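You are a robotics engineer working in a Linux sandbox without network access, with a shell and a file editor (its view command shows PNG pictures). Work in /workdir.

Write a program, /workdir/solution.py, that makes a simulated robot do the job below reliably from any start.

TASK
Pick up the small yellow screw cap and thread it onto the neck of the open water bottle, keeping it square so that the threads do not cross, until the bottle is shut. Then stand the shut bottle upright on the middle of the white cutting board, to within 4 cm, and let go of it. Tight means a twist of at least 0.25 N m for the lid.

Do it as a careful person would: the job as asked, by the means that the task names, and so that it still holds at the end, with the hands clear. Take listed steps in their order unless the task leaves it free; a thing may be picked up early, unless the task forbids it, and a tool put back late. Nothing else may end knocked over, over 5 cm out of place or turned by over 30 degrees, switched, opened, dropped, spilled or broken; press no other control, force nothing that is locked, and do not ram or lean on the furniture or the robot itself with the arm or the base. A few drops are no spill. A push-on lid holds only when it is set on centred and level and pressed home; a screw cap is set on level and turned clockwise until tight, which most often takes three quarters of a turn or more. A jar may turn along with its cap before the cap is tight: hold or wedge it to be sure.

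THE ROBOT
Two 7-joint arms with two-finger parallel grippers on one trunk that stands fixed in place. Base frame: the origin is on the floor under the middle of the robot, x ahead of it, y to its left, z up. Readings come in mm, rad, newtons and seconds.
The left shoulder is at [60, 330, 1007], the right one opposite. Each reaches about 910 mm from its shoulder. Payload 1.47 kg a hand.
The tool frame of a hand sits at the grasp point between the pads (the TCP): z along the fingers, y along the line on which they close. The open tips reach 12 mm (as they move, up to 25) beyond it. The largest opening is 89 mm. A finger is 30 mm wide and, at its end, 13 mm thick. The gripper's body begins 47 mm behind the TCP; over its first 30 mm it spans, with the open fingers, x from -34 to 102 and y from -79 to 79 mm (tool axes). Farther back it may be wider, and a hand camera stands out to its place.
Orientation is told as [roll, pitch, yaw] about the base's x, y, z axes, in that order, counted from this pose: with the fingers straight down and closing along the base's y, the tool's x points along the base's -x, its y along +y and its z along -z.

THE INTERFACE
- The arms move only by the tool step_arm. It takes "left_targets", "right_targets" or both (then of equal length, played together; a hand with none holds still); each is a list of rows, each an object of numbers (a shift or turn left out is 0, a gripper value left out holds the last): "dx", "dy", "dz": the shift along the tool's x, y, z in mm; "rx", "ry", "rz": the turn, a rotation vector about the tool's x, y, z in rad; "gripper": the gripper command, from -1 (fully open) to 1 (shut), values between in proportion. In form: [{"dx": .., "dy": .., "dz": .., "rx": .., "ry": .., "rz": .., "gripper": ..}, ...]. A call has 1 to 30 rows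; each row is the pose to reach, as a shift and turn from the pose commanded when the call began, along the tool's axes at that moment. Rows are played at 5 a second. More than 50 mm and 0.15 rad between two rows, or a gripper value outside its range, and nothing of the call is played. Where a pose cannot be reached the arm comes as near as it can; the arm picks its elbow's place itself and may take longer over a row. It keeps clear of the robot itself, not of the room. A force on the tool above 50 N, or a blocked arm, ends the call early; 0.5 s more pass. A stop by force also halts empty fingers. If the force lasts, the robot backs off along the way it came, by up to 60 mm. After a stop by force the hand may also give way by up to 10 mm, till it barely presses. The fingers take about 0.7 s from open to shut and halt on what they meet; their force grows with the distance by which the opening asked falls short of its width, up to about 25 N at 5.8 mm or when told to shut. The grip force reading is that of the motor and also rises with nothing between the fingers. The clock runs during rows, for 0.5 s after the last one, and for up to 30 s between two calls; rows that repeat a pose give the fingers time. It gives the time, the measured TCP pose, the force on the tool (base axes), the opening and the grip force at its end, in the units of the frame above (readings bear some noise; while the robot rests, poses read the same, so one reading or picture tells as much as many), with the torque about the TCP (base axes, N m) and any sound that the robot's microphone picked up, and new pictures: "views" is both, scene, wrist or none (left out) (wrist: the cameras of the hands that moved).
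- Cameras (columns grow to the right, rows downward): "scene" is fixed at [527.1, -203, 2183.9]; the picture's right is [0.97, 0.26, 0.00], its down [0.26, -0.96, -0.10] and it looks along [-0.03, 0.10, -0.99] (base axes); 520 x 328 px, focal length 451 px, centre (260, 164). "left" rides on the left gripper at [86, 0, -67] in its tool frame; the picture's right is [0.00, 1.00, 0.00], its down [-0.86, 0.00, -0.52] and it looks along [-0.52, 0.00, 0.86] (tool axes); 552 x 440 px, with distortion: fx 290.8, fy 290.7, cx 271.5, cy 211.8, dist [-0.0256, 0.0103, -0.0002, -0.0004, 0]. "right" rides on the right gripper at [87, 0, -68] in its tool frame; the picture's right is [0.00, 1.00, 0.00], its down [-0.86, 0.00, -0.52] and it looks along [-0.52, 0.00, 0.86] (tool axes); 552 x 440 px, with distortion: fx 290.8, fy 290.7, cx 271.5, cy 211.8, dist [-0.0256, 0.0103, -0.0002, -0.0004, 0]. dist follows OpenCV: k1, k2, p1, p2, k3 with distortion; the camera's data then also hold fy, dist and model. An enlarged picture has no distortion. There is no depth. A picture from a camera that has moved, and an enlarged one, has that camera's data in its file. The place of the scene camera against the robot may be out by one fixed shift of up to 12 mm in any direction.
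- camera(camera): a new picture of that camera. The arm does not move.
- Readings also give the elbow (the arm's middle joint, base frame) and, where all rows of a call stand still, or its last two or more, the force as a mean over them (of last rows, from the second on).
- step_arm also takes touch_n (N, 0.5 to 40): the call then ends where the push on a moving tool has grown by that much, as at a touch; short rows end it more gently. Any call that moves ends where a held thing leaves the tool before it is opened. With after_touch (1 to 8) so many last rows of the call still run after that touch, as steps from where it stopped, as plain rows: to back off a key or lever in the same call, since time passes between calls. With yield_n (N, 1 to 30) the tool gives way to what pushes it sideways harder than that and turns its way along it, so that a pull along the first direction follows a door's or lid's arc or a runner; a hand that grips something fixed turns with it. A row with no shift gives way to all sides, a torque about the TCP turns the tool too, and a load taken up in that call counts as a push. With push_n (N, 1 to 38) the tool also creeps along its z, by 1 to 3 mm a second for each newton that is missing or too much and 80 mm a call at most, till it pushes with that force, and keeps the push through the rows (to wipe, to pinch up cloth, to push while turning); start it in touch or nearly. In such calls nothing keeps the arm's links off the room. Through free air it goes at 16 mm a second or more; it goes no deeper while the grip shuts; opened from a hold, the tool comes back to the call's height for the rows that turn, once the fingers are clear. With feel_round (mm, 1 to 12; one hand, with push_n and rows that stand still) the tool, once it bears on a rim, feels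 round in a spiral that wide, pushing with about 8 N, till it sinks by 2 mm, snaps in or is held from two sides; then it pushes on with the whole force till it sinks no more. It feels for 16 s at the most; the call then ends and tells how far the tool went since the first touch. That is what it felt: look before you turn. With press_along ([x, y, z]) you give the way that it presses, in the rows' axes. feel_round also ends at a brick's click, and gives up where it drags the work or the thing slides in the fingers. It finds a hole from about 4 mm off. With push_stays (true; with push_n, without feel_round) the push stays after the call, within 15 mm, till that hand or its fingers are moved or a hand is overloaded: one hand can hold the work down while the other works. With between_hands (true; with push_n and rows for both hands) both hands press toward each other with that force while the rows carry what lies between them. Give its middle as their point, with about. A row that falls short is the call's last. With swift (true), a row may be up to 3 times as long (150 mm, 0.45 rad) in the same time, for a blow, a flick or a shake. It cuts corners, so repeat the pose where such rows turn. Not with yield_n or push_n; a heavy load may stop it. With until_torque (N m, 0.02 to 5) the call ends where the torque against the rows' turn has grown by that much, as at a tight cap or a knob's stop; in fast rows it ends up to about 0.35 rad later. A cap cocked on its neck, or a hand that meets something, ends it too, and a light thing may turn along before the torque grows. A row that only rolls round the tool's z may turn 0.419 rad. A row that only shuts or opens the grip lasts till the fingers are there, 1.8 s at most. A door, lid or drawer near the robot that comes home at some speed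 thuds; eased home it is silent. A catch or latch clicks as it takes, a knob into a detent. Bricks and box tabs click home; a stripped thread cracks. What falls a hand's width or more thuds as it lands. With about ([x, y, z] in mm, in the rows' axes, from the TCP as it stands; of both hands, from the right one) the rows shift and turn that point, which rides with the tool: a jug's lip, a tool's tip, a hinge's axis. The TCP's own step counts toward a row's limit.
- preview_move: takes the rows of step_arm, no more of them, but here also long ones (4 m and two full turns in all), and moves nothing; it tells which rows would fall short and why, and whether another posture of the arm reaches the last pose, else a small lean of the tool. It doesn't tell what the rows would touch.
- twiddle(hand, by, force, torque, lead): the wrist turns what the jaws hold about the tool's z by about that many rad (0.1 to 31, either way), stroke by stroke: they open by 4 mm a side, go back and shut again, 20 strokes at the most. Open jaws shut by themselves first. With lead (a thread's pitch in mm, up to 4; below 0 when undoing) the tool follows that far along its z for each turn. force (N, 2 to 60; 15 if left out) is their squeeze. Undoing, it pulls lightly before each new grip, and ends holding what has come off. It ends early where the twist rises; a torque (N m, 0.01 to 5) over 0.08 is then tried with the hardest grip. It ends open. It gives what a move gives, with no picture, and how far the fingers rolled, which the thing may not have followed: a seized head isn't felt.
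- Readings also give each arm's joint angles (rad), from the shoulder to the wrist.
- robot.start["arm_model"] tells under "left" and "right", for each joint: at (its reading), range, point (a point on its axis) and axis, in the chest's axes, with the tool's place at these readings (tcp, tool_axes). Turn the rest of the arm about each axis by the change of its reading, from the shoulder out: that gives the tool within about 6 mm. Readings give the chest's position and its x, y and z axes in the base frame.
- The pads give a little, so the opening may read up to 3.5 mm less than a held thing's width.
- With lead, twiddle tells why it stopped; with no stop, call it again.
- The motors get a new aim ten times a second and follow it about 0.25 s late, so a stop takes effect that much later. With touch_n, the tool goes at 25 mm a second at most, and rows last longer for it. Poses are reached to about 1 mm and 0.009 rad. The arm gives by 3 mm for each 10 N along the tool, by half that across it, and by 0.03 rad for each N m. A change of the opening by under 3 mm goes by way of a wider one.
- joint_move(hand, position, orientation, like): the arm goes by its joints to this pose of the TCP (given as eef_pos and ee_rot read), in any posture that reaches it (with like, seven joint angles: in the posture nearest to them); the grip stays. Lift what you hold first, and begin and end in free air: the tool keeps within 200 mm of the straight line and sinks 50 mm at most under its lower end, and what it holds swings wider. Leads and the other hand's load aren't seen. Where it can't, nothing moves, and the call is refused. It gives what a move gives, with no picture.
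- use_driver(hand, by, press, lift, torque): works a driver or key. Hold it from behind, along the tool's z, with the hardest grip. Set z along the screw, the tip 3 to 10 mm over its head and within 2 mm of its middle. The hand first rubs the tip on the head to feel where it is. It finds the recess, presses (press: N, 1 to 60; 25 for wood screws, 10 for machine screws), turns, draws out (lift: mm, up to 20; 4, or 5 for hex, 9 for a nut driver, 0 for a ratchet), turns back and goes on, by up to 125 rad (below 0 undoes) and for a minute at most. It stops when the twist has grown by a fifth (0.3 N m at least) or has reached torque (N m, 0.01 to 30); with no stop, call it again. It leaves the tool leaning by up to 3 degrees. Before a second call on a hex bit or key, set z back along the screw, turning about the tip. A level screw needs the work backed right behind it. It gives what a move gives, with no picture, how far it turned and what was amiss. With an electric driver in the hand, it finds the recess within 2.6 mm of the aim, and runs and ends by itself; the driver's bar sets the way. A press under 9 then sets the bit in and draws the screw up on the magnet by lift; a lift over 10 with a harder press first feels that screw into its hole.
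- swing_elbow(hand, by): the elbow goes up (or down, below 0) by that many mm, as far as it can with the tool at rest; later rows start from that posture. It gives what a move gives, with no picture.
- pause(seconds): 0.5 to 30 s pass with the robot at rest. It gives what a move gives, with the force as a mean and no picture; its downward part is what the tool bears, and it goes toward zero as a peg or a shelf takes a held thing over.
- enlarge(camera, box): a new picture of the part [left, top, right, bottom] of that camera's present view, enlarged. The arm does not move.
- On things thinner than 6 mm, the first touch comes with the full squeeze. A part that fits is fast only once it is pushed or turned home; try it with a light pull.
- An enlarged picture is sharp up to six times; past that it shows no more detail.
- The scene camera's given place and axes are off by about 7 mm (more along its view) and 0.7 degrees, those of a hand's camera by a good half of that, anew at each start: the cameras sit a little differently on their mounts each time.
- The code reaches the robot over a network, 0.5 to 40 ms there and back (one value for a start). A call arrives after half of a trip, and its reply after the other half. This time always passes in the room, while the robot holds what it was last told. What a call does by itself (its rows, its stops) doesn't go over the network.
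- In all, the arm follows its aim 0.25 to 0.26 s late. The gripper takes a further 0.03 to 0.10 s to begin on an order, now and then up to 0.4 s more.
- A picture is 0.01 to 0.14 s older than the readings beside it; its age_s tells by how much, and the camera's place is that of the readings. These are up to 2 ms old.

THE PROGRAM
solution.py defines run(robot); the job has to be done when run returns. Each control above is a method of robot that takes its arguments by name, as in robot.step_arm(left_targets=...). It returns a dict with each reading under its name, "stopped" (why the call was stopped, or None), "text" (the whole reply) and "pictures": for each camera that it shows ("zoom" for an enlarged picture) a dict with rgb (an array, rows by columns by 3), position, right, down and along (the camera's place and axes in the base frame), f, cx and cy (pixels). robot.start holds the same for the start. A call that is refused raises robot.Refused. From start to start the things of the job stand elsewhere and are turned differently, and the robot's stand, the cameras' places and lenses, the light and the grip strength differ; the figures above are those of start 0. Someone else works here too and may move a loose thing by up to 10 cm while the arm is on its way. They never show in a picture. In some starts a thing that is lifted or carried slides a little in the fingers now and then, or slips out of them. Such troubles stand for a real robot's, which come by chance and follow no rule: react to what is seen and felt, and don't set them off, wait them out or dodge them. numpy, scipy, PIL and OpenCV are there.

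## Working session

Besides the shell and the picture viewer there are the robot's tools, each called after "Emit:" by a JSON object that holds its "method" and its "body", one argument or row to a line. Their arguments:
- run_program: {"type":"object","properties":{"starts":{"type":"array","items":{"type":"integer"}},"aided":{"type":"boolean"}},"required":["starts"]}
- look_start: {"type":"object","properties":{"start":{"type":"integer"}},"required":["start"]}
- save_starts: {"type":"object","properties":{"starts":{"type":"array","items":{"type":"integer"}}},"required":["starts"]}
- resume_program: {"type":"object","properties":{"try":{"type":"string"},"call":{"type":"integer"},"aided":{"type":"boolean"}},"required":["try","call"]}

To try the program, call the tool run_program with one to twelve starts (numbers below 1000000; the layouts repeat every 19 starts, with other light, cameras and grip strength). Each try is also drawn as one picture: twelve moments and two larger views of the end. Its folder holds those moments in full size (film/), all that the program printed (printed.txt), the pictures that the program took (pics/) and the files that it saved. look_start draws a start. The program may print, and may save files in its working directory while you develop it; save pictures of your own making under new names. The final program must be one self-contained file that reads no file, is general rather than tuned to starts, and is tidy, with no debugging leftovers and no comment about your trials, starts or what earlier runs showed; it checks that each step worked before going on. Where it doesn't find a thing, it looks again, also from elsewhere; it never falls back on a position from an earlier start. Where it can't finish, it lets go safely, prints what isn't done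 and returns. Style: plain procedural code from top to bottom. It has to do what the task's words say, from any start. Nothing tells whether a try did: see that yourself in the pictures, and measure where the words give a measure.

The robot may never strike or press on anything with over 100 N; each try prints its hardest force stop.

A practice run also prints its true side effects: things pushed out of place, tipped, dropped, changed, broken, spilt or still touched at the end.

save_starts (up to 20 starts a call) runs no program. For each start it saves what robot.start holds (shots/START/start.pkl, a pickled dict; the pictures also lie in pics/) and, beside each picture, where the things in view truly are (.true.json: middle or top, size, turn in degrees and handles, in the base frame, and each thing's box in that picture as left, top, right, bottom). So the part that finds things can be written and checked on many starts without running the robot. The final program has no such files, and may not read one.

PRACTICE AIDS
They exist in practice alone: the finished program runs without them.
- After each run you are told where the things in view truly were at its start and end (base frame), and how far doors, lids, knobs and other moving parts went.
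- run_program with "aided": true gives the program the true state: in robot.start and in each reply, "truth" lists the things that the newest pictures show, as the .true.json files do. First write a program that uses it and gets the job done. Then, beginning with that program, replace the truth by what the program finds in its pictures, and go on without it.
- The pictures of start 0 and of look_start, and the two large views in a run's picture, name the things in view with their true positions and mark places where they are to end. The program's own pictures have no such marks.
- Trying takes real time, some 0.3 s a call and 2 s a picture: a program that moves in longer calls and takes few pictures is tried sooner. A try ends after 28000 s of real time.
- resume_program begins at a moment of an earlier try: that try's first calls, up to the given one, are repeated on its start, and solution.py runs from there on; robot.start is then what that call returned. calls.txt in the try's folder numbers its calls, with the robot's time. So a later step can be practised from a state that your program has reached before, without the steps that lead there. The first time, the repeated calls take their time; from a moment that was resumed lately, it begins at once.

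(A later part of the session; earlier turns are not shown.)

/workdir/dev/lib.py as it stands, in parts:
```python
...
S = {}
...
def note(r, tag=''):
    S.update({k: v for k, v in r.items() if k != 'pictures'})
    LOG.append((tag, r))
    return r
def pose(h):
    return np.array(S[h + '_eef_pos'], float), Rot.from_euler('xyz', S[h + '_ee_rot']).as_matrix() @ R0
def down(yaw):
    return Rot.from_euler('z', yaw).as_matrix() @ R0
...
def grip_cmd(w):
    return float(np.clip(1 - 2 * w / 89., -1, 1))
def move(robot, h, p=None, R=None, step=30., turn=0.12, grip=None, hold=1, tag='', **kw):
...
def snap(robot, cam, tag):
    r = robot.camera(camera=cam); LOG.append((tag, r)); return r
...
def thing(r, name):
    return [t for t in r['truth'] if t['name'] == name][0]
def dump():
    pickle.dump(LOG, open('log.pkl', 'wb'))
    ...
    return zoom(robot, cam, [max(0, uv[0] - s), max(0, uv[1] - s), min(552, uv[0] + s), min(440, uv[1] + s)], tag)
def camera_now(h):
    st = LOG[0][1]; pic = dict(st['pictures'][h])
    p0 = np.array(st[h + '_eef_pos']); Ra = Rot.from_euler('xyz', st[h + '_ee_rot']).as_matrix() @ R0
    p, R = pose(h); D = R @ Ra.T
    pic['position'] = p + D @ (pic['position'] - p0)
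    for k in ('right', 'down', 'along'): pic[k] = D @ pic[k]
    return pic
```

View /workdir/pics/m.png

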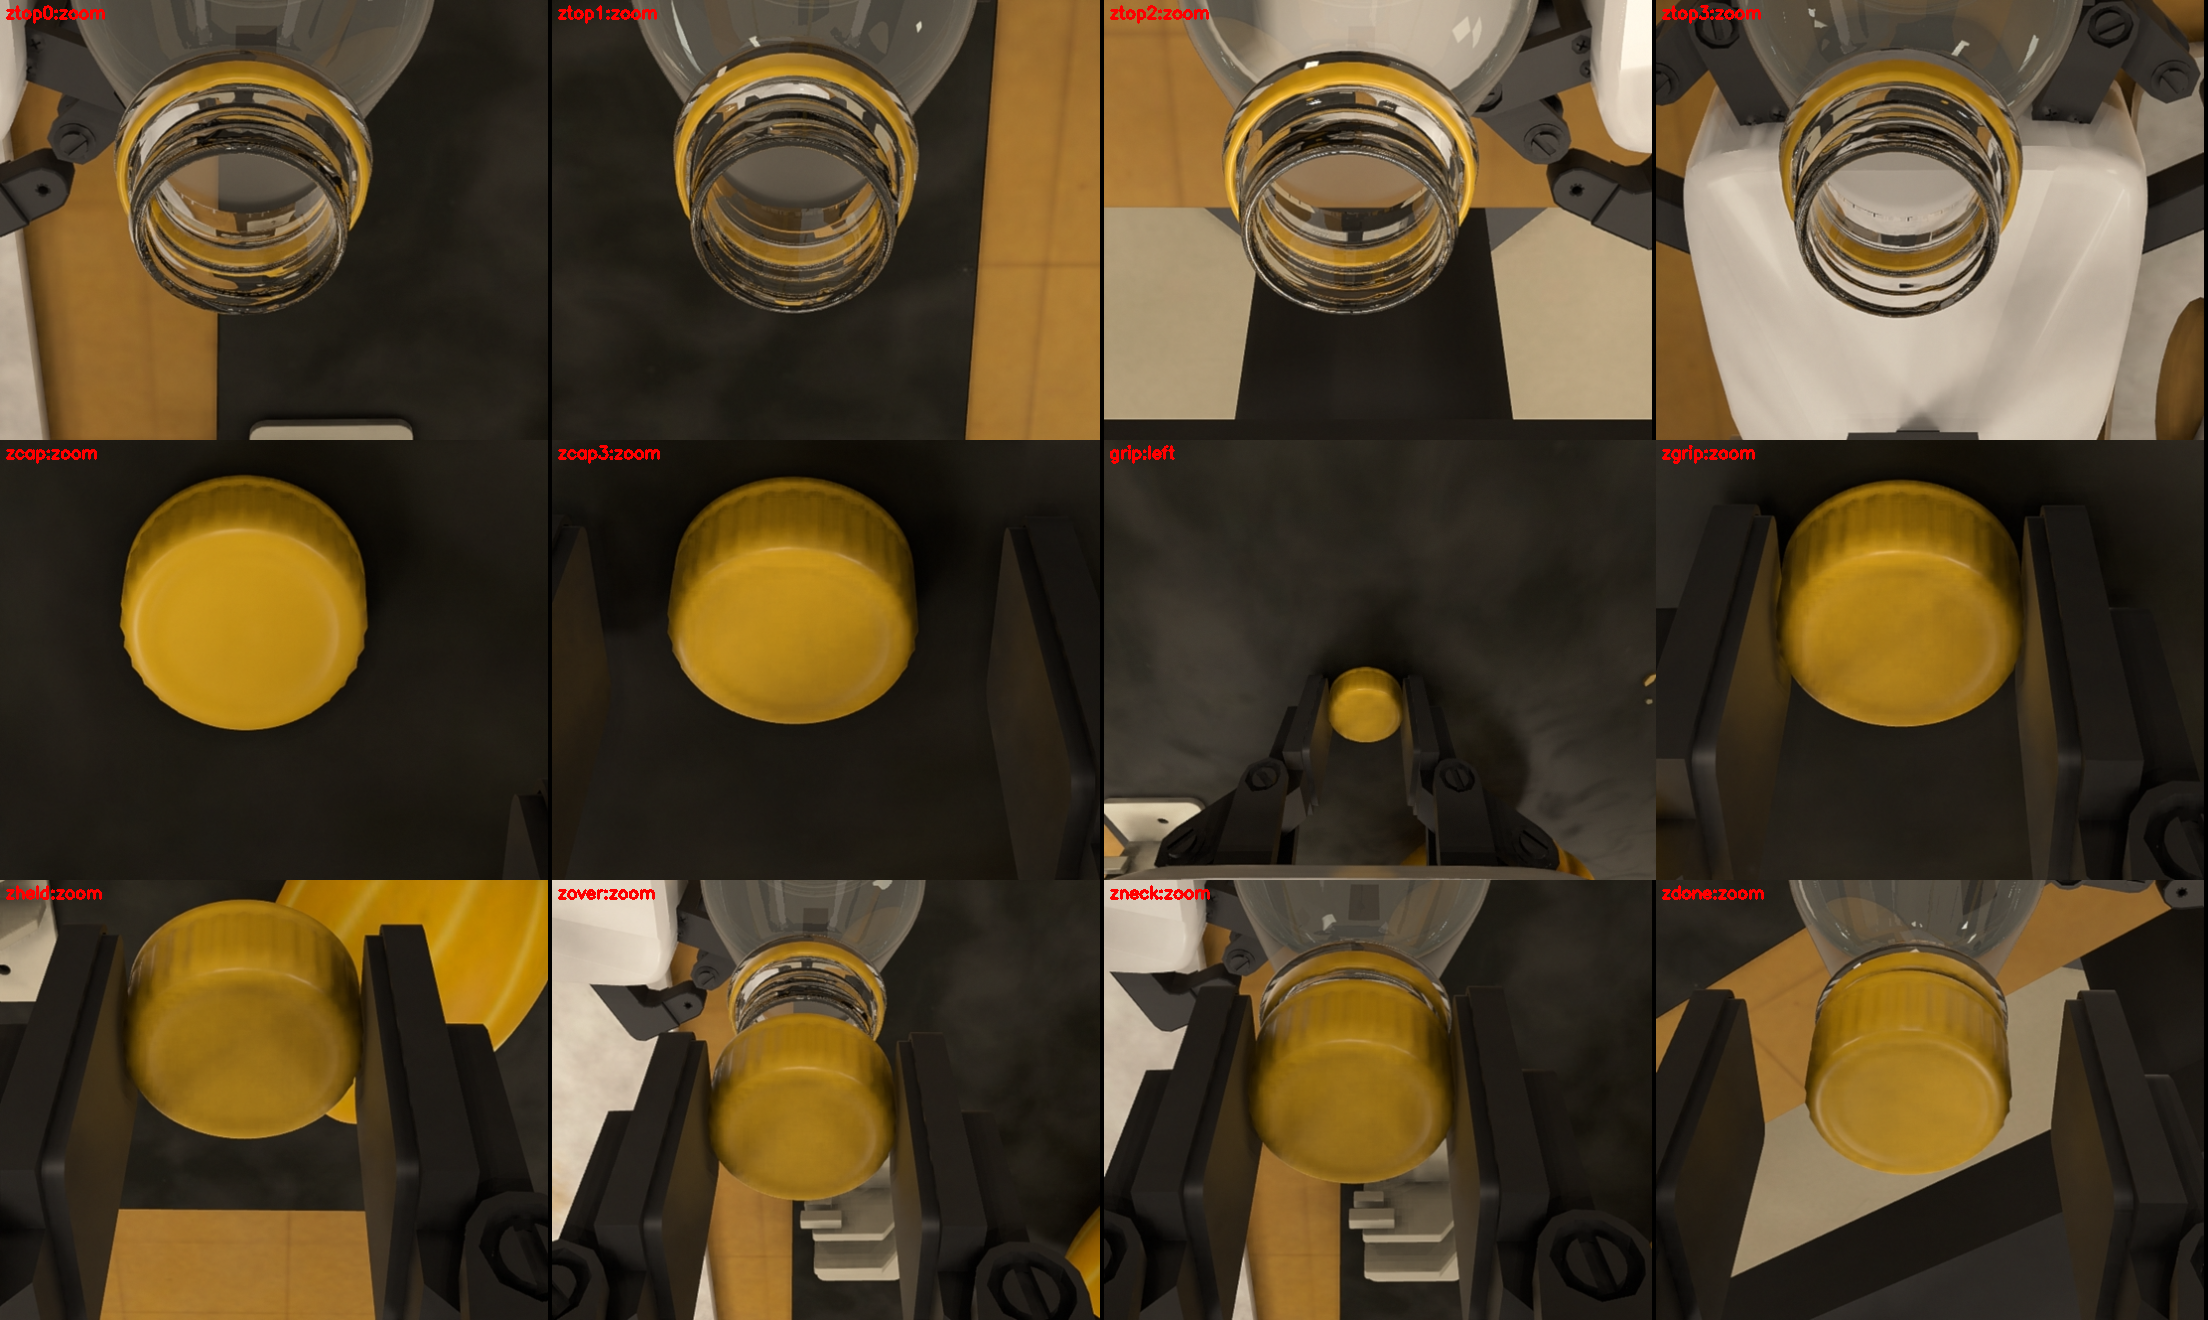

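```bash
cd /workdir; tail -14 runs/004_start17/calls.txt; cd dev; python3 - <<'EOF'
s=open('lib.py').read()
i=s.index('def camera_now')
s=s[:i]+'''def camera_now(h):
    p, R = pose(h)
    return dict(position=p + R @ [86.5, 0, -68], right=R @ [0, 1, 0], down=R @ [-0.856, 0, -0.517], along=R @ [-0.517, 0, 0.856], f=290.8, cx=271.5, cy=211.8)
def rows(robot, h, rws, tag='', **kw):
    r = note(robot.step_arm(**{h + '_targets': rws}, **kw), tag)
    print(tag, 't', r['t'], r[h + '_eef_pos'], r[h + '_ee_rot'], 'F', r.get(h + '_mean force', r[h + '_ft_force']), 'T', r[h + '_torque'], 'w', r[h + '_gripper_width'], r[h + '_grip_force'], 'RT', r['right_torque'], 'stop', (r['stopped'] or '')[:90], [l for l in r['text'].split('\\n') if 'sound' in l or 'heard' in l])
    return r
def tr(robot):
    r = snap(robot, 'left', 'tr')
    for n in ('lid', 'water bottle'):
        t = [t for t in r['truth'] if t['name'] == n]
        if t: print('    ', n, t[0]['centre'], 'yaw', t[0]['yaw'], 'tilt', t[0]['tilt'], t[0]['foot_top_z'])
'''
open('lib.py','w').write(s)
EOF
cat > e3.py <<'EOF'
def run(robot):
    note(robot.start, 'start')
    try:
        tr(robot)
        rows(robot, 'left', [dict(dz=4 * i) for i in (1, 2, 3, 3, 3, 3)], 'near')
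        tr(robot)
        for k in range(10):
            r = rows(robot, 'left', [dict(dz=1)] * 4, 'down')
            tr(robot)
            if r['left_ft_force'][2] > 7: break
        print(r['text'])
        for k in range(40):
            a = 0.4 if k < 9 else 0.1
            r = rows(robot, 'left', [dict(rz=-a, dz=a * 3 / 6.28)] * 0 + [dict(rz=a / 2, dz=a * 1.5 / 6.28)] + [dict(rz=a, dz=a * 3 / 6.28)] * 3, 'turn')
            if k % 2: tr(robot)
            if abs(r['left_torque'][2]) > 0.8: break
        print(r['text'])
    finally:
        dump()
EOF
cat lib.py e3.py > ../solution.py
```

```text
35 56.2 s enlarge
36 58.7 s step_arm
37 58.7 s enlarge
38 61.1 s step_arm
39 62.0 s step_arm
40 62.9 s step_arm
41 63.9 s step_arm
42 63.9 s camera
43 63.9 s enlarge
44 67.2 s step_arm
45 67.2 s enlarge
46 101.3 s twiddle
47 101.3 s camera
48 101.3 s enlarge
```

Emit:
{"method": "resume_program", "body": {
  "try": "004_start17",
  "call": 41,
  "aided": true
}}

```text
start 17: the program ran to its end; ended at 120 s after 83 calls; force stops 0; side effects: bottle is still touched; bottle/cap is still touched; picture: runs/005_start17/film.png
truly, at the start (base frame, mm): water bottle middle [502.0, 221.0, 848.0], turned 108.0 degrees; board top [705.0, -207.0, 751.0], turned -180.0 degrees; lid middle [600.0, 150.0, 748.0], turned 180.0 degrees
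truly, at the end (base frame, mm): water bottle middle [450.0, 1.0, 849.0], turned 105.0 degrees; board top [705.0, -207.0, 751.0], turned -180.0 degrees; lid middle [450.0, 1.0, 954.0], turned 98.0 degrees; tool rest middle [741.0, 21.0, 761.0], turned -179.0 degrees; plastic board middle [705.0, -207.0, 745.0], turned -180.0 degrees; part-peeled melon middle [734.0, 205.0, 794.0], turned 157.0 degrees
-0.04, -0.11, -0.01] w 31.6 28.0 RT [-0.08, -0.08, 0.01] stop  []
turn t 114.4 [450.0, 1.5, 975.4] [0.002, -0.012, -1.442] F [0.7, -0.4, 6.1] T [-0.02, -0.09, -0.01] w 31.6 28.0 RT [-0.08, -0.09, -0.02] stop  []
     lid [450.0, 1.0, 954.0] yaw 98.0 tilt 0 [948.0, 961.0]
     water bottle [450.0, 1.0, 849.0] yaw 105.0 tilt 0 [742.0, 955.0]
turn t 115.4 [450.0, 1.5, 975.4] [0.002, -0.012, -1.442] F [2.1, -1.9, 6.3] T [-0.03, -0.08, -0.03] w 31.6 27.8 RT [-0.09, -0.06, 0.0] stop  []
turn t 116.3 [450.0, 1.5, 975.4] [0.002, -0.012, -1.442] F [1.8, -0.5, 5.4] T [-0.04, -0.09, 0.0] w 31.6 28.4 RT [-0.08, -0.06, -0.03] stop  []
     lid [450.0, 1.0, 954.0] yaw 98.0 tilt 0 [948.0, 961.0]
     water bottle [450.0, 1.0, 849.0] yaw 105.0 tilt 0 [742.0, 955.0]
turn t 117.3 [449.9, 1.5, 975.4] [0.002, -0.012, -1.442] F [1.7, -2.0, 6.6] T [-0.06, -0.07, 0.01] w 31.6 28.4 RT [-0.07, -0.08, 0.0] stop  []
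turn t 118.2 [450.0, 1.5, 975.4] [0.002, -0.012, -1.442] F [2.0, -1.7, 6.6] T [-0.06, -0.07, -0.01] w 31.6 27.9 RT [-0.09, -0.08, -0.02] stop  []
     lid [450.0, 1.0, 954.0] yaw 98.0 tilt 0 [948.0, 961.0]
     water bottle [450.0, 1.0, 849.0] yaw 105.0 tilt 0 [742.0, 955.0]
turn t 119.2 [450.0, 1.5, 975.4] [0.002, -0.012, -1.442] F [1.3, -1.9, 6.4] T [-0.02, -0.06, 0.01] w 31.6 27.9 RT [-0.06, -0.08, -0.04] stop  []
turn t 120.1 [450.0, 1.5, 975.4] [0.002, -0.012, -1.442] F [2.0, -1.8, 6.1] T [-0.06, -0.07, 0.03] w 31.6 27.8 RT [-0.07, -0.09, 0.0] stop  []
     lid [450.0, 1.0, 954.0] yaw 98.0 tilt 0 [948.0, 961.0]
     water bottle [450.0, 1.0, 849.0] yaw 105.0 tilt 0 [742.0, 955.0]
t: 120.1
left_eef_pos: [450.0, 1.5, 975.4]
left_ee_rot: [0.002, -0.012, -1.442]
left_ft_force: [2.0, -1.8, 6.1]
left_torque: [-0.06, -0.07, 0.03]
left_gripper_width: 31.6
left_grip_force: 27.8
left_joint angles: [-0.201, 1.662, 2.218, 1.752, -1.55, 2.213, -3.056]
left_elbow: [357.4, 346.9, 1011.9]
left hand out of reach, approached as far as the arm can: row 2 (row 2: joint 7 at its end (1 is at the shoulder); short by 0.0 mm and 0.105 rad)
right_eef_pos: [450.4, 0.6, 830.3]
right_ee_rot: [2.818, 1.566, 1.248]
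right_ft_force: [-0.9, 1.2, -3.1]
right_torque: [-0.07, -0.09, 0.0]
right_gripper_width: 58.9
right_grip_force: 26.0
right_joint angles: [0.522, 0.656, -0.307, 2.255, 1.888, 1.679, -2.847]
right_elbow: [258.3, -236.7, 1210.5]
left joints allow a turn about the tool's z of: [0.0, -6.109]
chest position: [0.2, 0.1, 1007.2]
chest axes: [[1.0, 0.0, 0.0], [0.0, 1.0, 0.0], [0.0, 0.0, 1.0]]
```

```bash
cd /workdir; cut -c1-200 runs/005_start17/printed.txt | head -34; cd dev; cat > e3.py <<'EOF'
def run(robot):
    note(robot.start, 'start')
    try:
        P = np.array([450.2, 1.0, 990])
        move(robot, 'left', P, down(2.6), turn=0.14)
        move(robot, 'left', P, down(5.2), turn=0.14)
        tr(robot)
        r = rows(robot, 'left', [dict(dz=0.6 * i) for i in range(1, 30)], 'down', touch_n=2)
        tr(robot)
        r = rows(robot, 'left', [dict()] * 8, 'push', push_n=5)
        tr(robot)
        print(r['text'])
        for k in range(40):
            a = 0.4 if k < 10 else 0.08
            r = rows(robot, 'left', [dict(rz=a / 2, dz=a * 1.5 / 6.28)] + [dict(rz=a, dz=a * 3 / 6.28)] * 3, 'turn')
            if k % 4 == 3: tr(robot)
            if abs(r['left_torque'][2]) > 0.9 or r['left_joint angles'][6] < -2.9: break
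        tr(robot)
        print(r['text'])
    finally:
        dump()
EOF
cat lib.py e3.py > ../solution.py
```

```text
     lid [450.0, 1.0, 972.0] yaw 180.0 tilt 2 [965.0, 979.0]
     water bottle [451.0, 0.0, 849.0] yaw 108.0 tilt 0 [742.0, 955.0]
near t 65.0 [449.4, 0.7, 982.1] [-0.002, -0.004, -0.002] F [0.21, -0.1, -0.15] T [0.01, -0.01, 0.01] w 31.6 27.6 RT [-0.01, 0.0, 0.02] stop  []
     lid [450.0, 1.0, 960.0] yaw 180.0 tilt 2 [953.0, 967.0]
     water bottle [451.0, 0.0, 849.0] yaw 108.0 tilt 0 [742.0, 955.0]
down t 66.4 [449.4, 0.7, 981.0] [-0.002, -0.004, -0.002] F [0.22, 0.36, -0.05] T [0.01, -0.01, 0.02] w 31.6 27.2 RT [-0.01, -0.02, 0.02] stop  []
     lid [450.0, 1.0, 959.0] yaw 180.0 tilt 2 [952.0, 966.0]
     water bottle [451.0, 0.0, 849.0] yaw 108.0 tilt 0 [742.0, 955.0]
down t 67.8 [449.5, 0.7, 979.8] [-0.002, -0.004, -0.002] F [-0.25, 0.25, -0.18] T [0.02, 0.0, 0.0] w 31.6 27.2 RT [0.03, 0.02, 0.02] stop  []
     lid [450.0, 1.0, 958.0] yaw 180.0 tilt 2 [951.0, 965.0]
     water bottle [451.0, 0.0, 849.0] yaw 108.0 tilt 0 [742.0, 955.0]
down t 69.1 [450.1, 1.7, 978.9] [-0.002, -0.004, -0.002] F [0.01, -0.26, 0.09] T [0.02, 0.0, 0.05] w 31.6 27.6 RT [-0.02, -0.05, 0.02] stop  []
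     lid [450.0, 2.0, 957.0] yaw 180.0 tilt 2 [950.0, 964.0]
     water bottle [451.0, 0.0, 849.0] yaw 108.0 tilt 0 [742.0, 955.0]
down t 70.5 [450.1, 1.7, 978.9] [-0.002, -0.004, -0.002] F [0.03, -0.02, -0.04] T [-0.03, -0.03, -0.02] w 31.6 28.0 RT [0.0, 0.04, 0.0] stop  []
     lid [450.0, 1.0, 957.0] yaw 180.0 tilt 2 [950.0, 964.0]
     water bottle [451.0, 0.0, 849.0] yaw 108.0 tilt 0 [742.0, 955.0]
down t 71.8 [449.8, 1.1, 977.6] [-0.002, -0.004, -0.002] F [0.17, -0.37, 0.17] T [-0.03, 0.0, 0.02] w 31.6 27.3 RT [0.02, -0.01, -0.01] stop  []
     lid [450.0, 1.0, 956.0] yaw 180.0 tilt 2 [949.0, 963.0]
     water bottle [451.0, 1.0, 849.0] yaw 108.0 tilt 0 [742.0, 955.0]
down t 73.2 [449.9, 0.8, 976.7] [0.004, 0.0, 0.0] F [0.71, 0.62, 0.41] T [0.27, -0.01, 0.0] w 31.6 28.4 RT [-0.04, -0.06, -0.02] stop  []
     lid [450.0, 1.0, 955.0] yaw 180.0 tilt 1 [948.0, 962.0]
     water bottle [450.0, 0.0, 849.0] yaw 108.0 tilt 0 [742.0, 955.0]
down t 74.6 [450.0, 0.9, 976.7] [0.0, 0.0, 0.0] F [0.57, 0.14, 2.43] T [0.18, -0.04, 0.02] w 31.6 27.2 RT [0.03, -0.03, 0.01] stop  []
     lid [450.0, 1.0, 955.0] yaw 180.0 tilt 1 [948.0, 962.0]
     water bottle [450.0, 0.0, 849.0] yaw 108.0 tilt 0 [742.0, 955.0]
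down t 75.9 [450.1, 0.8, 976.7] [0.0, 0.0, 0.0] F [0.26, 0.28, 3.86] T [0.2, 0.01, -0.01] w 31.6 27.8 RT [0.04, -0.01, -0.01] stop  []
     lid [451.0, 1.0, 955.0] yaw 180.0 tilt 0 [948.0, 962.0]
     water bottle [450.0, 0.0, 849.0] yaw 108.0 tilt 0 [742.0, 955.0]
down t 77.3 [450.3, 0.5, 976.7] [0.0, -0.002, -0.002] F [-0.15, 0.47, 5.02] T [0.18, 0.01, -0.03] w 31.6 28.5 RT [0.11, 0.03, 0.04] stop  []
     lid [451.0, 1.0, 955.0] yaw -180.0 tilt 0 [948.0, 962.0]
     water bottle [451.0, 0.0, 849.0] yaw 108.0 tilt 0 [742.0, 955.0]
down t 78.6 [450.6, 0.3, 976.8] [-0.002, -0.002, -0.002] F [-0.75, 1.01, 6.92] T [0.21, -0.03, -0.03] w 31.6 27.8 RT [0.12, 0.02, 0.04] stop  []
     lid [451.0, 0.0, 955.0] yaw -180.0 tilt 0 [948.0, 962.0]
```

Emit:
{"method": "resume_program", "body": {
  "try": "004_start17",
  "call": 41,
  "aided": true
}}

```text
start 17: the program ran to its end; ended at 121 s after 46 calls; force stops 0; side effects: bottle is still touched; bottle/cap is still touched; picture: runs/006_start17/film.png
truly, at the start (base frame, mm): water bottle middle [502.0, 221.0, 848.0], turned 108.0 degrees; board top [705.0, -207.0, 751.0], turned -180.0 degrees; lid middle [600.0, 150.0, 748.0], turned 180.0 degrees
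truly, at the end (base frame, mm): water bottle middle [451.0, 1.0, 849.0], turned 107.0 degrees; board top [705.0, -207.0, 751.0], turned -180.0 degrees; lid middle [451.0, 2.0, 954.0], turned 153.0 degrees; tool rest middle [741.0, 21.0, 761.0], turned -179.0 degrees; plastic board middle [705.0, -207.0, 745.0], turned -180.0 degrees; part-peeled melon middle [734.0, 205.0, 794.0], turned 157.0 degrees
4, 0.164] F [0.01, -0.92, -3.76] T [-0.07, -0.02, 0.0] w 31.4 28.3 RT [-0.04, 0.09, -0.01] stop  []
turn t 111.7 [450.5, 2.3, 970.7] [-0.005, 0.002, 0.078] F [0.62, -0.98, -3.39] T [-0.06, -0.19, 0.06] w 31.4 28.4 RT [-0.03, 0.09, -0.01] stop  []
     lid [451.0, 2.0, 954.0] yaw -176.0 tilt 1 [947.0, 961.0]
     water bottle [451.0, 1.0, 849.0] yaw 107.0 tilt 1 [742.0, 956.0]
turn t 113.1 [451.0, 2.7, 971.2] [-0.005, 0.002, 0.002] F [0.21, -1.27, -5.16] T [-0.09, -0.14, 0.02] w 31.4 27.9 RT [-0.14, 0.15, -0.05] stop  []
turn t 114.4 [450.8, 2.2, 971.1] [-0.009, 0.0, -0.08] F [-0.55, -0.91, -6.24] T [-0.12, -0.07, 0.09] w 31.4 27.3 RT [0.02, 0.03, -0.04] stop  []
turn t 115.8 [450.6, 2.3, 970.7] [-0.012, -0.002, -0.159] F [0.05, -0.59, -4.92] T [-0.16, -0.12, 0.03] w 31.4 28.1 RT [0.06, 0.09, -0.01] stop  []
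turn t 117.1 [450.5, 2.2, 971.0] [-0.009, 0.002, -0.238] F [0.46, -1.29, -5.95] T [-0.22, -0.06, 0.07] w 31.4 27.0 RT [0.05, 0.02, -0.05] stop  []
     lid [451.0, 2.0, 954.0] yaw 166.0 tilt 0 [948.0, 961.0]
     water bottle [451.0, 1.0, 849.0] yaw 107.0 tilt 1 [742.0, 956.0]
turn t 118.4 [450.6, 1.8, 971.0] [-0.009, 0.0, -0.32] F [-0.06, -0.54, -5.92] T [-0.2, 0.01, -0.04] w 31.4 27.9 RT [0.18, 0.06, -0.01] stop  []
turn t 119.8 [450.2, 2.1, 971.0] [-0.009, 0.002, -0.4] F [1.08, -1.15, -6.23] T [-0.18, -0.1, 0.01] w 31.4 27.8 RT [0.03, -0.08, 0.0] stop  []
turn t 121.1 [450.4, 2.2, 970.9] [-0.009, -0.002, -0.475] F [0.11, -0.9, -5.77] T [-0.05, 0.01, 0.02] w 31.4 27.6 RT [-0.05, -0.02, -0.01] stop  []
     lid [451.0, 2.0, 954.0] yaw 153.0 tilt 1 [947.0, 961.0]
     water bottle [451.0, 1.0, 849.0] yaw 107.0 tilt 1 [742.0, 956.0]
t: 121.1
left_eef_pos: [450.4, 2.2, 970.9]
left_ee_rot: [-0.009, -0.002, -0.475]
left_ft_force: [1.1, 0.0, -4.8]
left_mean force: [0.11, -0.9, -5.77]
left_torque: [-0.05, 0.01, 0.02]
left_gripper_width: 31.4
left_grip_force: 27.6
left_joint angles: [0.637, 0.129, 0.061, 1.876, 0.002, 1.134, -2.92]
left_elbow: [130.0, 276.9, 1292.8]
right_eef_pos: [450.7, 0.0, 830.8]
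right_ee_rot: [3.116, 1.565, 1.543]
right_ft_force: [0.0, 1.4, 1.6]
right_mean force: [-0.6, 0.82, 1.63]
right_torque: [-0.05, -0.02, -0.01]
right_gripper_width: 59.4
right_grip_force: 27.4
right_joint angles: [0.52, 0.654, -0.307, 2.255, 1.887, 1.681, -2.845]
right_elbow: [258.1, -235.3, 1210.6]
left joints allow a turn about the tool's z of: [0.175, -5.934]
chest position: [0.3, 0.1, 1007.2]
chest axes: [[1.0, 0.0, -0.0001], [0.0, 1.0, 0.0], [0.0001, 0.0, 1.0]]
```

```bash
cd /workdir; cut -c1-200 runs/006_start17/printed.txt | grep -v -E '^(right|chest|left_)'
```

```text
 t 67.8 left [450.6, 0.4, 990.7] [-0.002, -0.002, 2.604] F [0.1, -0.3, 0.5] T [0.01, 0.02, 0.01] w 31.6 28.2 q [0.995, 0.131, -0.312, 1.822, 0.042, 1.197, 0.133] stop None
 t 72.3 left [451.0, 2.0, 990.2] [-0.003, -0.004, -1.086] F [-0.2, 0.5, 0.1] T [0.03, -0.03, -0.04] w 31.4 28.0 q [1.063, 0.129, -0.387, 1.831, 0.056, 1.192, 2.714] stop None
     lid [451.0, 2.0, 973.0] yaw 118.0 tilt 0 [967.0, 980.0]
     water bottle [451.0, 0.0, 849.0] yaw 108.0 tilt 0 [742.0, 955.0]
down t 77.6 [450.2, 2.3, 978.3] [-0.003, -0.004, -1.086] F [-0.2, 0.4, -0.3] T [-0.02, -0.03, -0.02] w 31.4 28.1 RT [0.03, -0.02, -0.03] stop stopped in row 23 (left hand): the force on the tool chang
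     lid [450.0, 2.0, 961.0] yaw 118.0 tilt 0 [955.0, 968.0]
     water bottle [451.0, 0.0, 849.0] yaw 108.0 tilt 0 [742.0, 955.0]
push t 79.8 [450.4, 1.9, 978.2] [-0.004, -0.007, -1.086] F [-0.43, 0.41, 4.26] T [-0.07, 0.02, 0.01] w 31.4 28.2 RT [0.05, -0.03, 0.0] stop  []
     lid [451.0, 1.0, 961.0] yaw 118.0 tilt 1 [955.0, 968.0]
     water bottle [451.0, 0.0, 848.0] yaw 108.0 tilt 0 [742.0, 955.0]
t: 79.8
left joints allow a turn about the tool's z of: [5.76, -0.349]
turn t 81.1 [450.4, 2.5, 974.4] [-0.008, -0.007, -1.487] F [0.4, -0.55, 0.0] T [-0.05, 0.02, 0.02] w 31.4 27.5 RT [-0.05, 0.02, 0.02] stop  []
turn t 82.4 [450.1, 2.5, 974.2] [-0.002, -0.005, -1.881] F [0.94, -0.79, 0.1] T [-0.02, -0.01, -0.01] w 31.4 27.6 RT [-0.06, 0.01, 0.0] stop  []
turn t 83.8 [450.4, 2.2, 974.2] [0.0, -0.007, -2.281] F [0.52, -0.21, 0.12] T [-0.06, -0.03, 0.02] w 31.4 27.9 RT [-0.01, 0.01, 0.04] stop  []
turn t 85.1 [450.6, 2.1, 974.1] [0.0, -0.005, -2.684] F [0.32, -0.45, 0.13] T [0.02, 0.01, 0.02] w 31.4 28.1 RT [0.02, -0.03, 0.0] stop  []
     lid [450.0, 2.0, 957.0] yaw 26.0 tilt 0 [951.0, 964.0]
     water bottle [450.0, 0.0, 849.0] yaw 108.0 tilt 0 [742.0, 955.0]
turn t 86.4 [451.1, 2.3, 973.7] [0.0, -0.005, -3.084] F [0.07, -0.5, -0.25] T [-0.01, 0.02, 0.01] w 31.4 27.9 RT [0.08, 0.05, 0.0] stop  []
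turn t 87.8 [451.1, 2.1, 973.6] [0.002, -0.005, 2.8] F [0.08, -0.41, 0.31] T [0.02, -0.02, 0.01] w 31.4 28.0 RT [0.08, 0.07, 0.05] stop  []
turn t 89.1 [450.3, 1.9, 973.5] [0.007, -0.002, 2.4] F [0.82, -0.98, -0.24] T [-0.04, -0.05, 0.01] w 31.4 28.0 RT [0.07, 0.02, 0.03] stop  []
turn t 90.4 [450.2, 1.9, 971.9] [0.004, 0.005, 2.005] F [1.5, -1.14, -2.53] T [-0.1, -0.16, 0.0] w 31.4 28.1 RT [-0.05, -0.11, -0.02] stop  []
     lid [450.0, 2.0, 955.0] yaw -65.0 tilt 1 [948.0, 962.0]
     water bottle [450.0, 1.0, 849.0] yaw 107.0 tilt 1 [742.0, 956.0]
turn t 91.8 [450.4, 2.0, 971.7] [0.002, 0.007, 1.597] F [1.0, -1.05, -3.43] T [-0.11, -0.07, 0.03] w 31.4 27.8 RT [-0.01, -0.08, 0.0] stop  []
turn t 93.1 [450.5, 2.3, 971.5] [0.0, 0.005, 1.199] F [0.27, -1.9, -3.39] T [-0.17, 0.05, -0.05] w 31.4 28.1 RT [-0.12, -0.05, 0.02] stop  []
turn t 94.4 [450.6, 2.2, 971.4] [0.002, 0.009, 1.122] F [1.08, -1.33, -3.39] T [-0.06, -0.1, 0.03] w 31.4 28.3 RT [-0.11, 0.01, -0.03] stop  []
turn t 95.7 [450.3, 2.3, 971.4] [-0.001, 0.007, 1.035] F [0.54, -1.81, -3.42] T [-0.04, -0.04, 0.02] w 31.4 28.3 RT [-0.11, -0.09, -0.05] stop  []
     lid [450.0, 3.0, 955.0] yaw -121.0 tilt 1 [948.0, 961.0]
     water bottle [450.0, 1.0, 849.0] yaw 107.0 tilt 1 [742.0, 956.0]
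turn t 97.1 [450.3, 2.4, 971.4] [-0.002, 0.007, 0.965] F [0.68, -1.44, -3.0] T [-0.01, -0.02, 0.02] w 31.4 27.3 RT [-0.14, -0.01, -0.01] stop  []
turn t 98.4 [450.6, 2.9, 971.2] [-0.003, 0.009, 0.882] F [-0.24, -1.91, -2.87] T [-0.04, 0.03, 0.03] w 31.4 27.7 RT [-0.24, -0.03, -0.02] stop  []
turn t 99.7 [450.5, 2.5, 971.1] [-0.003, 0.005, 0.803] F [0.06, -1.73, -3.28] T [-0.03, -0.03, 0.04] w 31.4 27.5 RT [-0.09, -0.02, -0.01] stop  []
turn t 101.1 [450.4, 2.4, 971.1] [-0.004, 0.006, 0.723] F [0.2, -0.81, -3.09] T [0.01, -0.01, 0.0] w 31.4 28.4 RT [-0.11, -0.02, 0.0] stop  []
     lid [451.0, 2.0, 954.0] yaw -139.0 tilt 1 [947.0, 961.0]
     water bottle [451.0, 1.0, 849.0] yaw 107.0 tilt 1 [742.0, 956.0]
turn t 102.4 [450.6, 2.7, 971.1] [-0.004, 0.007, 0.639] F [0.18, -1.25, -4.16] T [0.01, -0.04, 0.02] w 31.4 27.5 RT [-0.15, -0.02, -0.05] stop  []
turn t 103.8 [450.6, 2.5, 971.0] [-0.005, 0.006, 0.56] F [-0.08, -1.29, -3.5] T [-0.03, -0.02, 0.05] w 31.4 27.5 RT [-0.13, 0.05, -0.04] stop  []
turn t 105.1 [450.9, 2.9, 971.0] [-0.007, 0.005, 0.484] F [-0.37, -1.74, -4.09] T [-0.05, 0.02, 0.03] w 31.4 28.2 RT [-0.17, 0.06, -0.01] stop  []
turn t 106.4 [450.8, 2.6, 970.9] [-0.007, 0.005, 0.4] F [-0.15, -1.06, -3.22] T [0.02, -0.04, 0.01] w 31.4 28.0 RT [-0.1, 0.1, -0.04] stop  []
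     lid [451.0, 2.0, 954.0] yaw -157.0 tilt 1 [947.0, 961.0]
     water bottle [451.0, 1.0, 849.0] yaw 107.0 tilt 1 [742.0, 956.0]
turn t 107.8 [450.7, 2.4, 970.8] [-0.005, 0.003, 0.323] F [-0.8, -0.45, -2.79] T [-0.03, -0.02, 0.04] w 31.4 28.2 RT [-0.06, 0.05, -0.02] stop  []
turn t 109.1 [450.5, 2.5, 970.8] [-0.005, 0.002, 0.239] F [0.03, -0.97, -3.35] T [-0.01, -0.08, 0.02] w 31.4 27.7 RT [-0.1, 0.03, -0.01] stop  []
turn t 110.4 [450.7, 2.2, 970.7] [-0.005, 0.004, 0.164] F [0.01, -0.92, -3.76] T [-0.07, -0.02, 0.0] w 31.4 28.3 RT [-0.04, 0.09, -0.01] stop  []
turn t 111.7 [450.5, 2.3, 970.7] [-0.005, 0.002, 0.078] F [0.62, -0.98, -3.39] T [-0.06, -0.19, 0.06] w 31.4 28.4 RT [-0.03, 0.09, -0.01] stop  []
     lid [451.0, 2.0, 954.0] yaw -176.0 tilt 1 [947.0, 961.0]
     water bottle [451.0, 1.0, 849.0] yaw 107.0 tilt 1 [742.0, 956.0]
turn t 113.1 [451.0, 2.7, 971.2] [-0.005, 0.002, 0.002] F [0.21, -1.27, -5.16] T [-0.09, -0.14, 0.02] w 31.4 27.9 RT [-0.14, 0.15, -0.05] stop  []
turn t 114.4 [450.8, 2.2, 971.1] [-0.009, 0.0, -0.08] F [-0.55, -0.91, -6.24] T [-0.12, -0.07, 0.09] w 31.4 27.3 RT [0.02, 0.03, -0.04] stop  []
turn t 115.8 [450.6, 2.3, 970.7] [-0.012, -0.002, -0.159] F [0.05, -0.59, -4.92] T [-0.16, -0.12, 0.03] w 31.4 28.1 RT [0.06, 0.09, -0.01] stop  []
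turn t 117.1 [450.5, 2.2, 971.0] [-0.009, 0.002, -0.238] F [0.46, -1.29, -5.95] T [-0.22, -0.06, 0.07] w 31.4 27.0 RT [0.05, 0.02, -0.05] stop  []
     lid [451.0, 2.0, 954.0] yaw 166.0 tilt 0 [948.0, 961.0]
     water bottle [451.0, 1.0, 849.0] yaw 107.0 tilt 1 [742.0, 956.0]
turn t 118.4 [450.6, 1.8, 971.0] [-0.009, 0.0, -0.32] F [-0.06, -0.54, -5.92] T [-0.2, 0.01, -0.04] w 31.4 27.9 RT [0.18, 0.06, -0.01] stop  []
turn t 119.8 [450.2, 2.1, 971.0] [-0.009, 0.002, -0.4] F [1.08, -1.15, -6.23] T [-0.18, -0.1, 0.01] w 31.4 27.8 RT [0.03, -0.08, 0.0] stop  []
turn t 121.1 [450.4, 2.2, 970.9] [-0.009, -0.002, -0.475] F [0.11, -0.9, -5.77] T [-0.05, 0.01, 0.02] w 31.4 27.6 RT [-0.05, -0.02, -0.01] stop  []
     lid [451.0, 2.0, 954.0] yaw 153.0 tilt 1 [947.0, 961.0]
     water bottle [451.0, 1.0, 849.0] yaw 107.0 tilt 1 [742.0, 956.0]
t: 121.1
left joints allow a turn about the tool's z of: [0.175, -5.934]
```

```bash
cd /workdir/dev; cat > e4.py <<'EOF'
def rel(robot, r=None):
    r = r or snap(robot, 'left', 'tr')
    t = [t for t in r['truth'] if t['name'] == 'lid']
    p, R = pose('left')
    if t: print('   t', S['t'], 'in hand', R.T @ (np.array(t[0]['centre']) - p), 'tilt', t[0]['tilt'], 'w', S['left_gripper_width'])
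def run(robot):
    note(robot.start, 'start')
    try:
        p, R = pose('left')
        for k in range(5):
            r = note(robot.step_arm(left_targets=[dict(dz=-45)] * 2, views='wrist')); rel(robot, r)
        for k in range(8):
            r = note(robot.step_arm(left_targets=[dict(dy=(-20 if k % 2 else 20) * i) for i in (1, 2, 3, 4, 4)], views='wrist')); rel(robot, r)
        print('wait')
        for k in range(4):
            r = note(robot.pause(seconds=5)); rel(robot)
        print('turn')
        for k in range(6):
            r = note(robot.step_arm(left_targets=[dict(rz=(0.14 if k % 2 else -0.14) * i) for i in range(1, 20)], views='wrist')); rel(robot, r)
    finally:
        dump()
EOF
cat lib.py e4.py > ../solution.py; sed -n 30,36p ../runs/004_start17/calls.txt
```

```text
30 52.2 s step_arm
31 53.2 s step_arm
32 54.2 s step_arm
33 54.2 s enlarge
34 56.1 s step_arm
35 56.2 s enlarge
36 58.7 s step_arm
```

Emit:
{"method": "resume_program", "body": {
  "try": "004_start17",
  "call": 35,
  "aided": true
}}

```text
start 17: the program ran to its end; ended at 121 s after 27 calls; force stops 0; side effects: bottle is still touched; picture: runs/007_start17/film.png
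truly, at the start (base frame, mm): water bottle middle [502.0, 221.0, 848.0], turned 108.0 degrees; board top [705.0, -207.0, 751.0], turned -180.0 degrees; lid middle [600.0, 150.0, 748.0], turned 180.0 degrees
truly, at the end (base frame, mm): water bottle middle [451.0, 0.0, 849.0], turned 108.0 degrees; board top [705.0, -207.0, 751.0], turned -180.0 degrees; part-peeled melon middle [734.0, 205.0, 794.0], turned 157.0 degrees; lid middle [563.0, 237.0, 748.0], turned 33.0 degrees; tool rest middle [741.0, 21.0, 761.0], turned -179.0 degrees; data lead plug middle [656.0, 395.0, 745.0], turned -179.0 degrees; power lead plug middle [673.0, 418.0, 745.0], turned 157.0 degrees; lead sleeve middle [595.0, 433.0, 745.0], turned -177.0 degrees; red lead middle [635.0, 430.0, 745.0]; plastic board middle [705.0, -207.0, 745.0], turned -180.0 degrees; data lead middle [586.0, 531.0, 744.0]; power lead middle [607.0, 570.0, 745.0]
   t 56.5 in hand [-0.7 -0.4 21.5] tilt 2 w 31.6
   t 57.6 in hand [-0.6  0.1 21.6] tilt 2 w 31.6
   t 58.7 in hand [-0.3  0.  21.1] tilt 2 w 31.6
   t 59.8 in hand [-0.2 -0.1 21. ] tilt 2 w 31.6
   t 60.9 in hand [-0.8  0.2 21.6] tilt 2 w 31.6
   t 62.4 in hand [-0.8  0.1 21.5] tilt 2 w 31.6
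   t 64.0 in hand [-0.14 -0.41 21.2 ] tilt 1 w 31.6
   t 65.5 in hand [ 37.23   6.63 248.63] tilt 180 w 0.1
   t 66.2 in hand [ 37.53   6.73 248.51] tilt 180 w 0.1
   t 67.8 in hand [ 36.19 -73.78 249.58] tilt 180 w 0.1
   t 69.3 in hand [ 36.33   7.23 248.35] tilt 180 w 0.1
   t 70.8 in hand [ 36.74 -73.57 248.69] tilt 180 w 0.1
   t 72.4 in hand [ 37.63   7.43 248.45] tilt 180 w 0.1
wait
   t 77.9 in hand [ 37.68   7.73 248.39] tilt 180 w 0.1
   t 83.5 in hand [ 37.68   7.73 248.39] tilt 180 w 0.1
   t 89.0 in hand [ 37.68   7.73 248.39] tilt 180 w 0.1
   t 94.6 in hand [ 37.68   7.73 248.39] tilt 180 w 0.1
turn
   t 99.0 in hand [-36.44  10.48 248.96] tilt 180 w 0.1
   t 103.4 in hand [ 37.68   6.98 249.38] tilt 180 w 0.1
   t 107.7 in hand [-37.09  11.29 248.75] tilt 180 w 0.1
   t 112.0 in hand [ 37.67   6.55 248.35] tilt 180 w 0.1
   t 116.4 in hand [-37.17   9.97 248.8 ] tilt 180 w 0.1
   t 120.7 in hand [ 37.38   7.03 248.86] tilt 180 w 0.1
```

```bash
cd /workdir/dev; python3 - <<'EOF'
s=open('e4.py').read()
s=s.replace("""        p, R = pose('left')
        for k in range(5):""","""        p, R = pose('left')
        move(robot, 'left', [600, 150, 767.0], down(0), tag='deep')
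        move(robot, 'left', grip=1, hold=4, tag='grip')
        for k in range(5):""")
s=s.replace("for k in range(8):","for k in range(16):").replace("range(6)","range(4)")
open('e4.py','w').write(s)
EOF
cat lib.py e4.py > ../solution.py
```

```text
(no output)
```

Emit:
{"method": "resume_program", "body": {
  "try": "004_start17",
  "call": 32,
  "aided": true
}}

```text
start 17: the program ran to its end; ended at 125 s after 35 calls; force stops 0; side effects: bottle is still touched; picture: runs/008_start17/film.png
truly, at the start (base frame, mm): water bottle middle [502.0, 221.0, 848.0], turned 108.0 degrees; board top [705.0, -207.0, 751.0], turned -180.0 degrees; lid middle [600.0, 150.0, 748.0], turned 180.0 degrees
truly, at the end (base frame, mm): water bottle middle [451.0, 0.0, 849.0], turned 108.0 degrees; board top [705.0, -207.0, 751.0], turned -180.0 degrees; lid middle [631.0, 209.0, 758.0], turned 111.0 degrees; part-peeled melon middle [734.0, 205.0, 794.0], turned 157.0 degrees; tool rest middle [741.0, 21.0, 761.0], turned -179.0 degrees; data lead plug middle [656.0, 395.0, 745.0], turned -179.0 degrees; power lead plug middle [673.0, 418.0, 745.0], turned 157.0 degrees; lead sleeve middle [595.0, 433.0, 745.0], turned -177.0 degrees; red lead middle [635.0, 430.0, 745.0]; plastic board middle [705.0, -207.0, 745.0], turned -180.0 degrees; data lead middle [586.0, 531.0, 744.0]; power lead middle [607.0, 570.0, 745.0]
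deep t 54.7 left [600.1, 149.1, 768.0] [0.0, 0.001, -0.002] F [-0.3, -0.1, 0.5] T [-0.01, 0.01, 0.01] w 50.0 0.0 q [0.557, 0.618, -0.258, 1.812, 0.222, 0.742, -2.965] stop None
grip t 56.6 left [600.0, 148.8, 768.1] [0.007, -0.003, 0.007] F [0.3, 0.9, -0.3] T [0.0, -0.01, -0.02] w 31.1 28.2 q [0.564, 0.616, -0.265, 1.813, 0.215, 0.74, -2.95] stop None
   t 57.5 in hand [ 0.15  0.27 18.3 ] tilt 0 w 31.1
   t 58.5 in hand [ 0.27  0.37 18.3 ] tilt 0 w 31.1
   t 59.4 in hand [ 0.08 -0.33 18.9 ] tilt 0 w 31.1
   t 60.5 in hand [ 0.47  0.27 18.5 ] tilt 0 w 31.1
   t 61.6 in hand [ 0.27  0.37 18.8 ] tilt 0 w 31.1
   t 63.1 in hand [ 0.54 -0.03 19.3 ] tilt 0 w 31.1
   t 64.7 in hand [-0.23  0.21 18.6 ] tilt 0 w 31.1
   t 66.2 in hand [-29.06 -16.68 235.94] tilt 91 w 0.1
   t 66.9 in hand [-30.89 -19.02 236.03] tilt 90 w 0.1
   t 68.5 in hand [ -32.05 -100.08  236.03] tilt 90 w 0.1
   t 70.0 in hand [-31.45 -20.88 236.33] tilt 90 w 0.1
   t 71.5 in hand [ -31.25 -100.38  236.03] tilt 90 w 0.1
   t 73.1 in hand [-29.76 -21.48 236.02] tilt 90 w 0.1
   t 74.6 in hand [-30.45 -99.68 235.83] tilt 90 w 0.1
   t 76.2 in hand [-32.36 -19.38 236.14] tilt 90 w 0.1
   t 77.7 in hand [ -31.35 -101.49  237.32] tilt 90 w 0.1
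   t 79.2 in hand [-29.91 -21.04 236.42] tilt 90 w 0.1
   t 80.8 in hand [ -29.86 -100.38  234.82] tilt 90 w 0.1
   t 82.3 in hand [-31.26 -21.78 235.72] tilt 90 w 0.1
   t 83.8 in hand [ -31.05 -100.88  236.12] tilt 90 w 0.1
   t 85.4 in hand [-29.16 -20.28 236.02] tilt 90 w 0.1
wait
   t 90.9 in hand [-29.16 -20.68 236.12] tilt 90 w 0.1
   t 96.5 in hand [-29.16 -20.68 236.12] tilt 90 w 0.1
   t 102.0 in hand [-29.16 -20.68 236.12] tilt 90 w 0.1
   t 107.6 in hand [-29.16 -20.68 236.12] tilt 90 w 0.1
turn
   t 111.9 in hand [ 37.16   3.04 236.09] tilt 90 w 0.1
   t 116.3 in hand [-31.23 -19.61 235.76] tilt 90 w 0.1
   t 120.6 in hand [ 38.09   5.98 235.34] tilt 90 w 0.1
   t 125.0 in hand [-31.55 -20.42 236.03] tilt 90 w 0.1
```

```bash
cd /workdir/dev; cat > e5.py <<'EOF'
def rel(robot, r=None):
    r = r or snap(robot, 'left', 'tr')
    t = [t for t in r['truth'] if t['name'] == 'lid']
    p, R = pose('left')
    if t: print('   t', S['t'], 'in hand', R.T @ (np.array(t[0]['centre']) - p), 'tilt', t[0]['tilt'], 'w', S['left_gripper_width'])
    return t
def run(robot):
    note(robot.start, 'start')
    try:
        t = [t for t in robot.start['truth'] if t['name'] == 'lid']
        if not t: print('no lid'); return
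        C = np.array(t[0]['centre']); print(C)
        r = note(robot.step_arm(left_targets=[dict(gripper=grip_cmd(48))]))
        move(robot, 'left', [C[0], C[1], 1060], down(0))
        r = move(robot, 'left', [C[0], C[1], 830], down(0), views='wrist')
        C = np.array(thing(r, 'lid')['centre']); print(C)
        r = move(robot, 'left', [C[0], C[1], 790], down(0), views='wrist')
        C = np.array(thing(r, 'lid')['centre']); print(C)
        move(robot, 'left', [C[0], C[1], 767.5], down(0), step=8)
        move(robot, 'left', grip=1, hold=4, tag='grip')
        r = note(robot.step_arm(left_targets=[dict(dz=-22 * i) for i in range(1, 11)], views='wrist')); rel(robot, r)
        for k in range(14):
            r = note(robot.step_arm(left_targets=[dict(dy=(-20 if k % 2 else 20) * i) for i in (1, 2, 3, 4, 4)] , views='wrist' if k % 3 == 1 else 'none'))
            if k % 3 == 1 or S['left_gripper_width'] < 10: rel(robot)
            if S['left_gripper_width'] < 10: break
    finally:
        dump()
EOF
cat lib.py e5.py > ../solution.py
```

```text
(no output)
```

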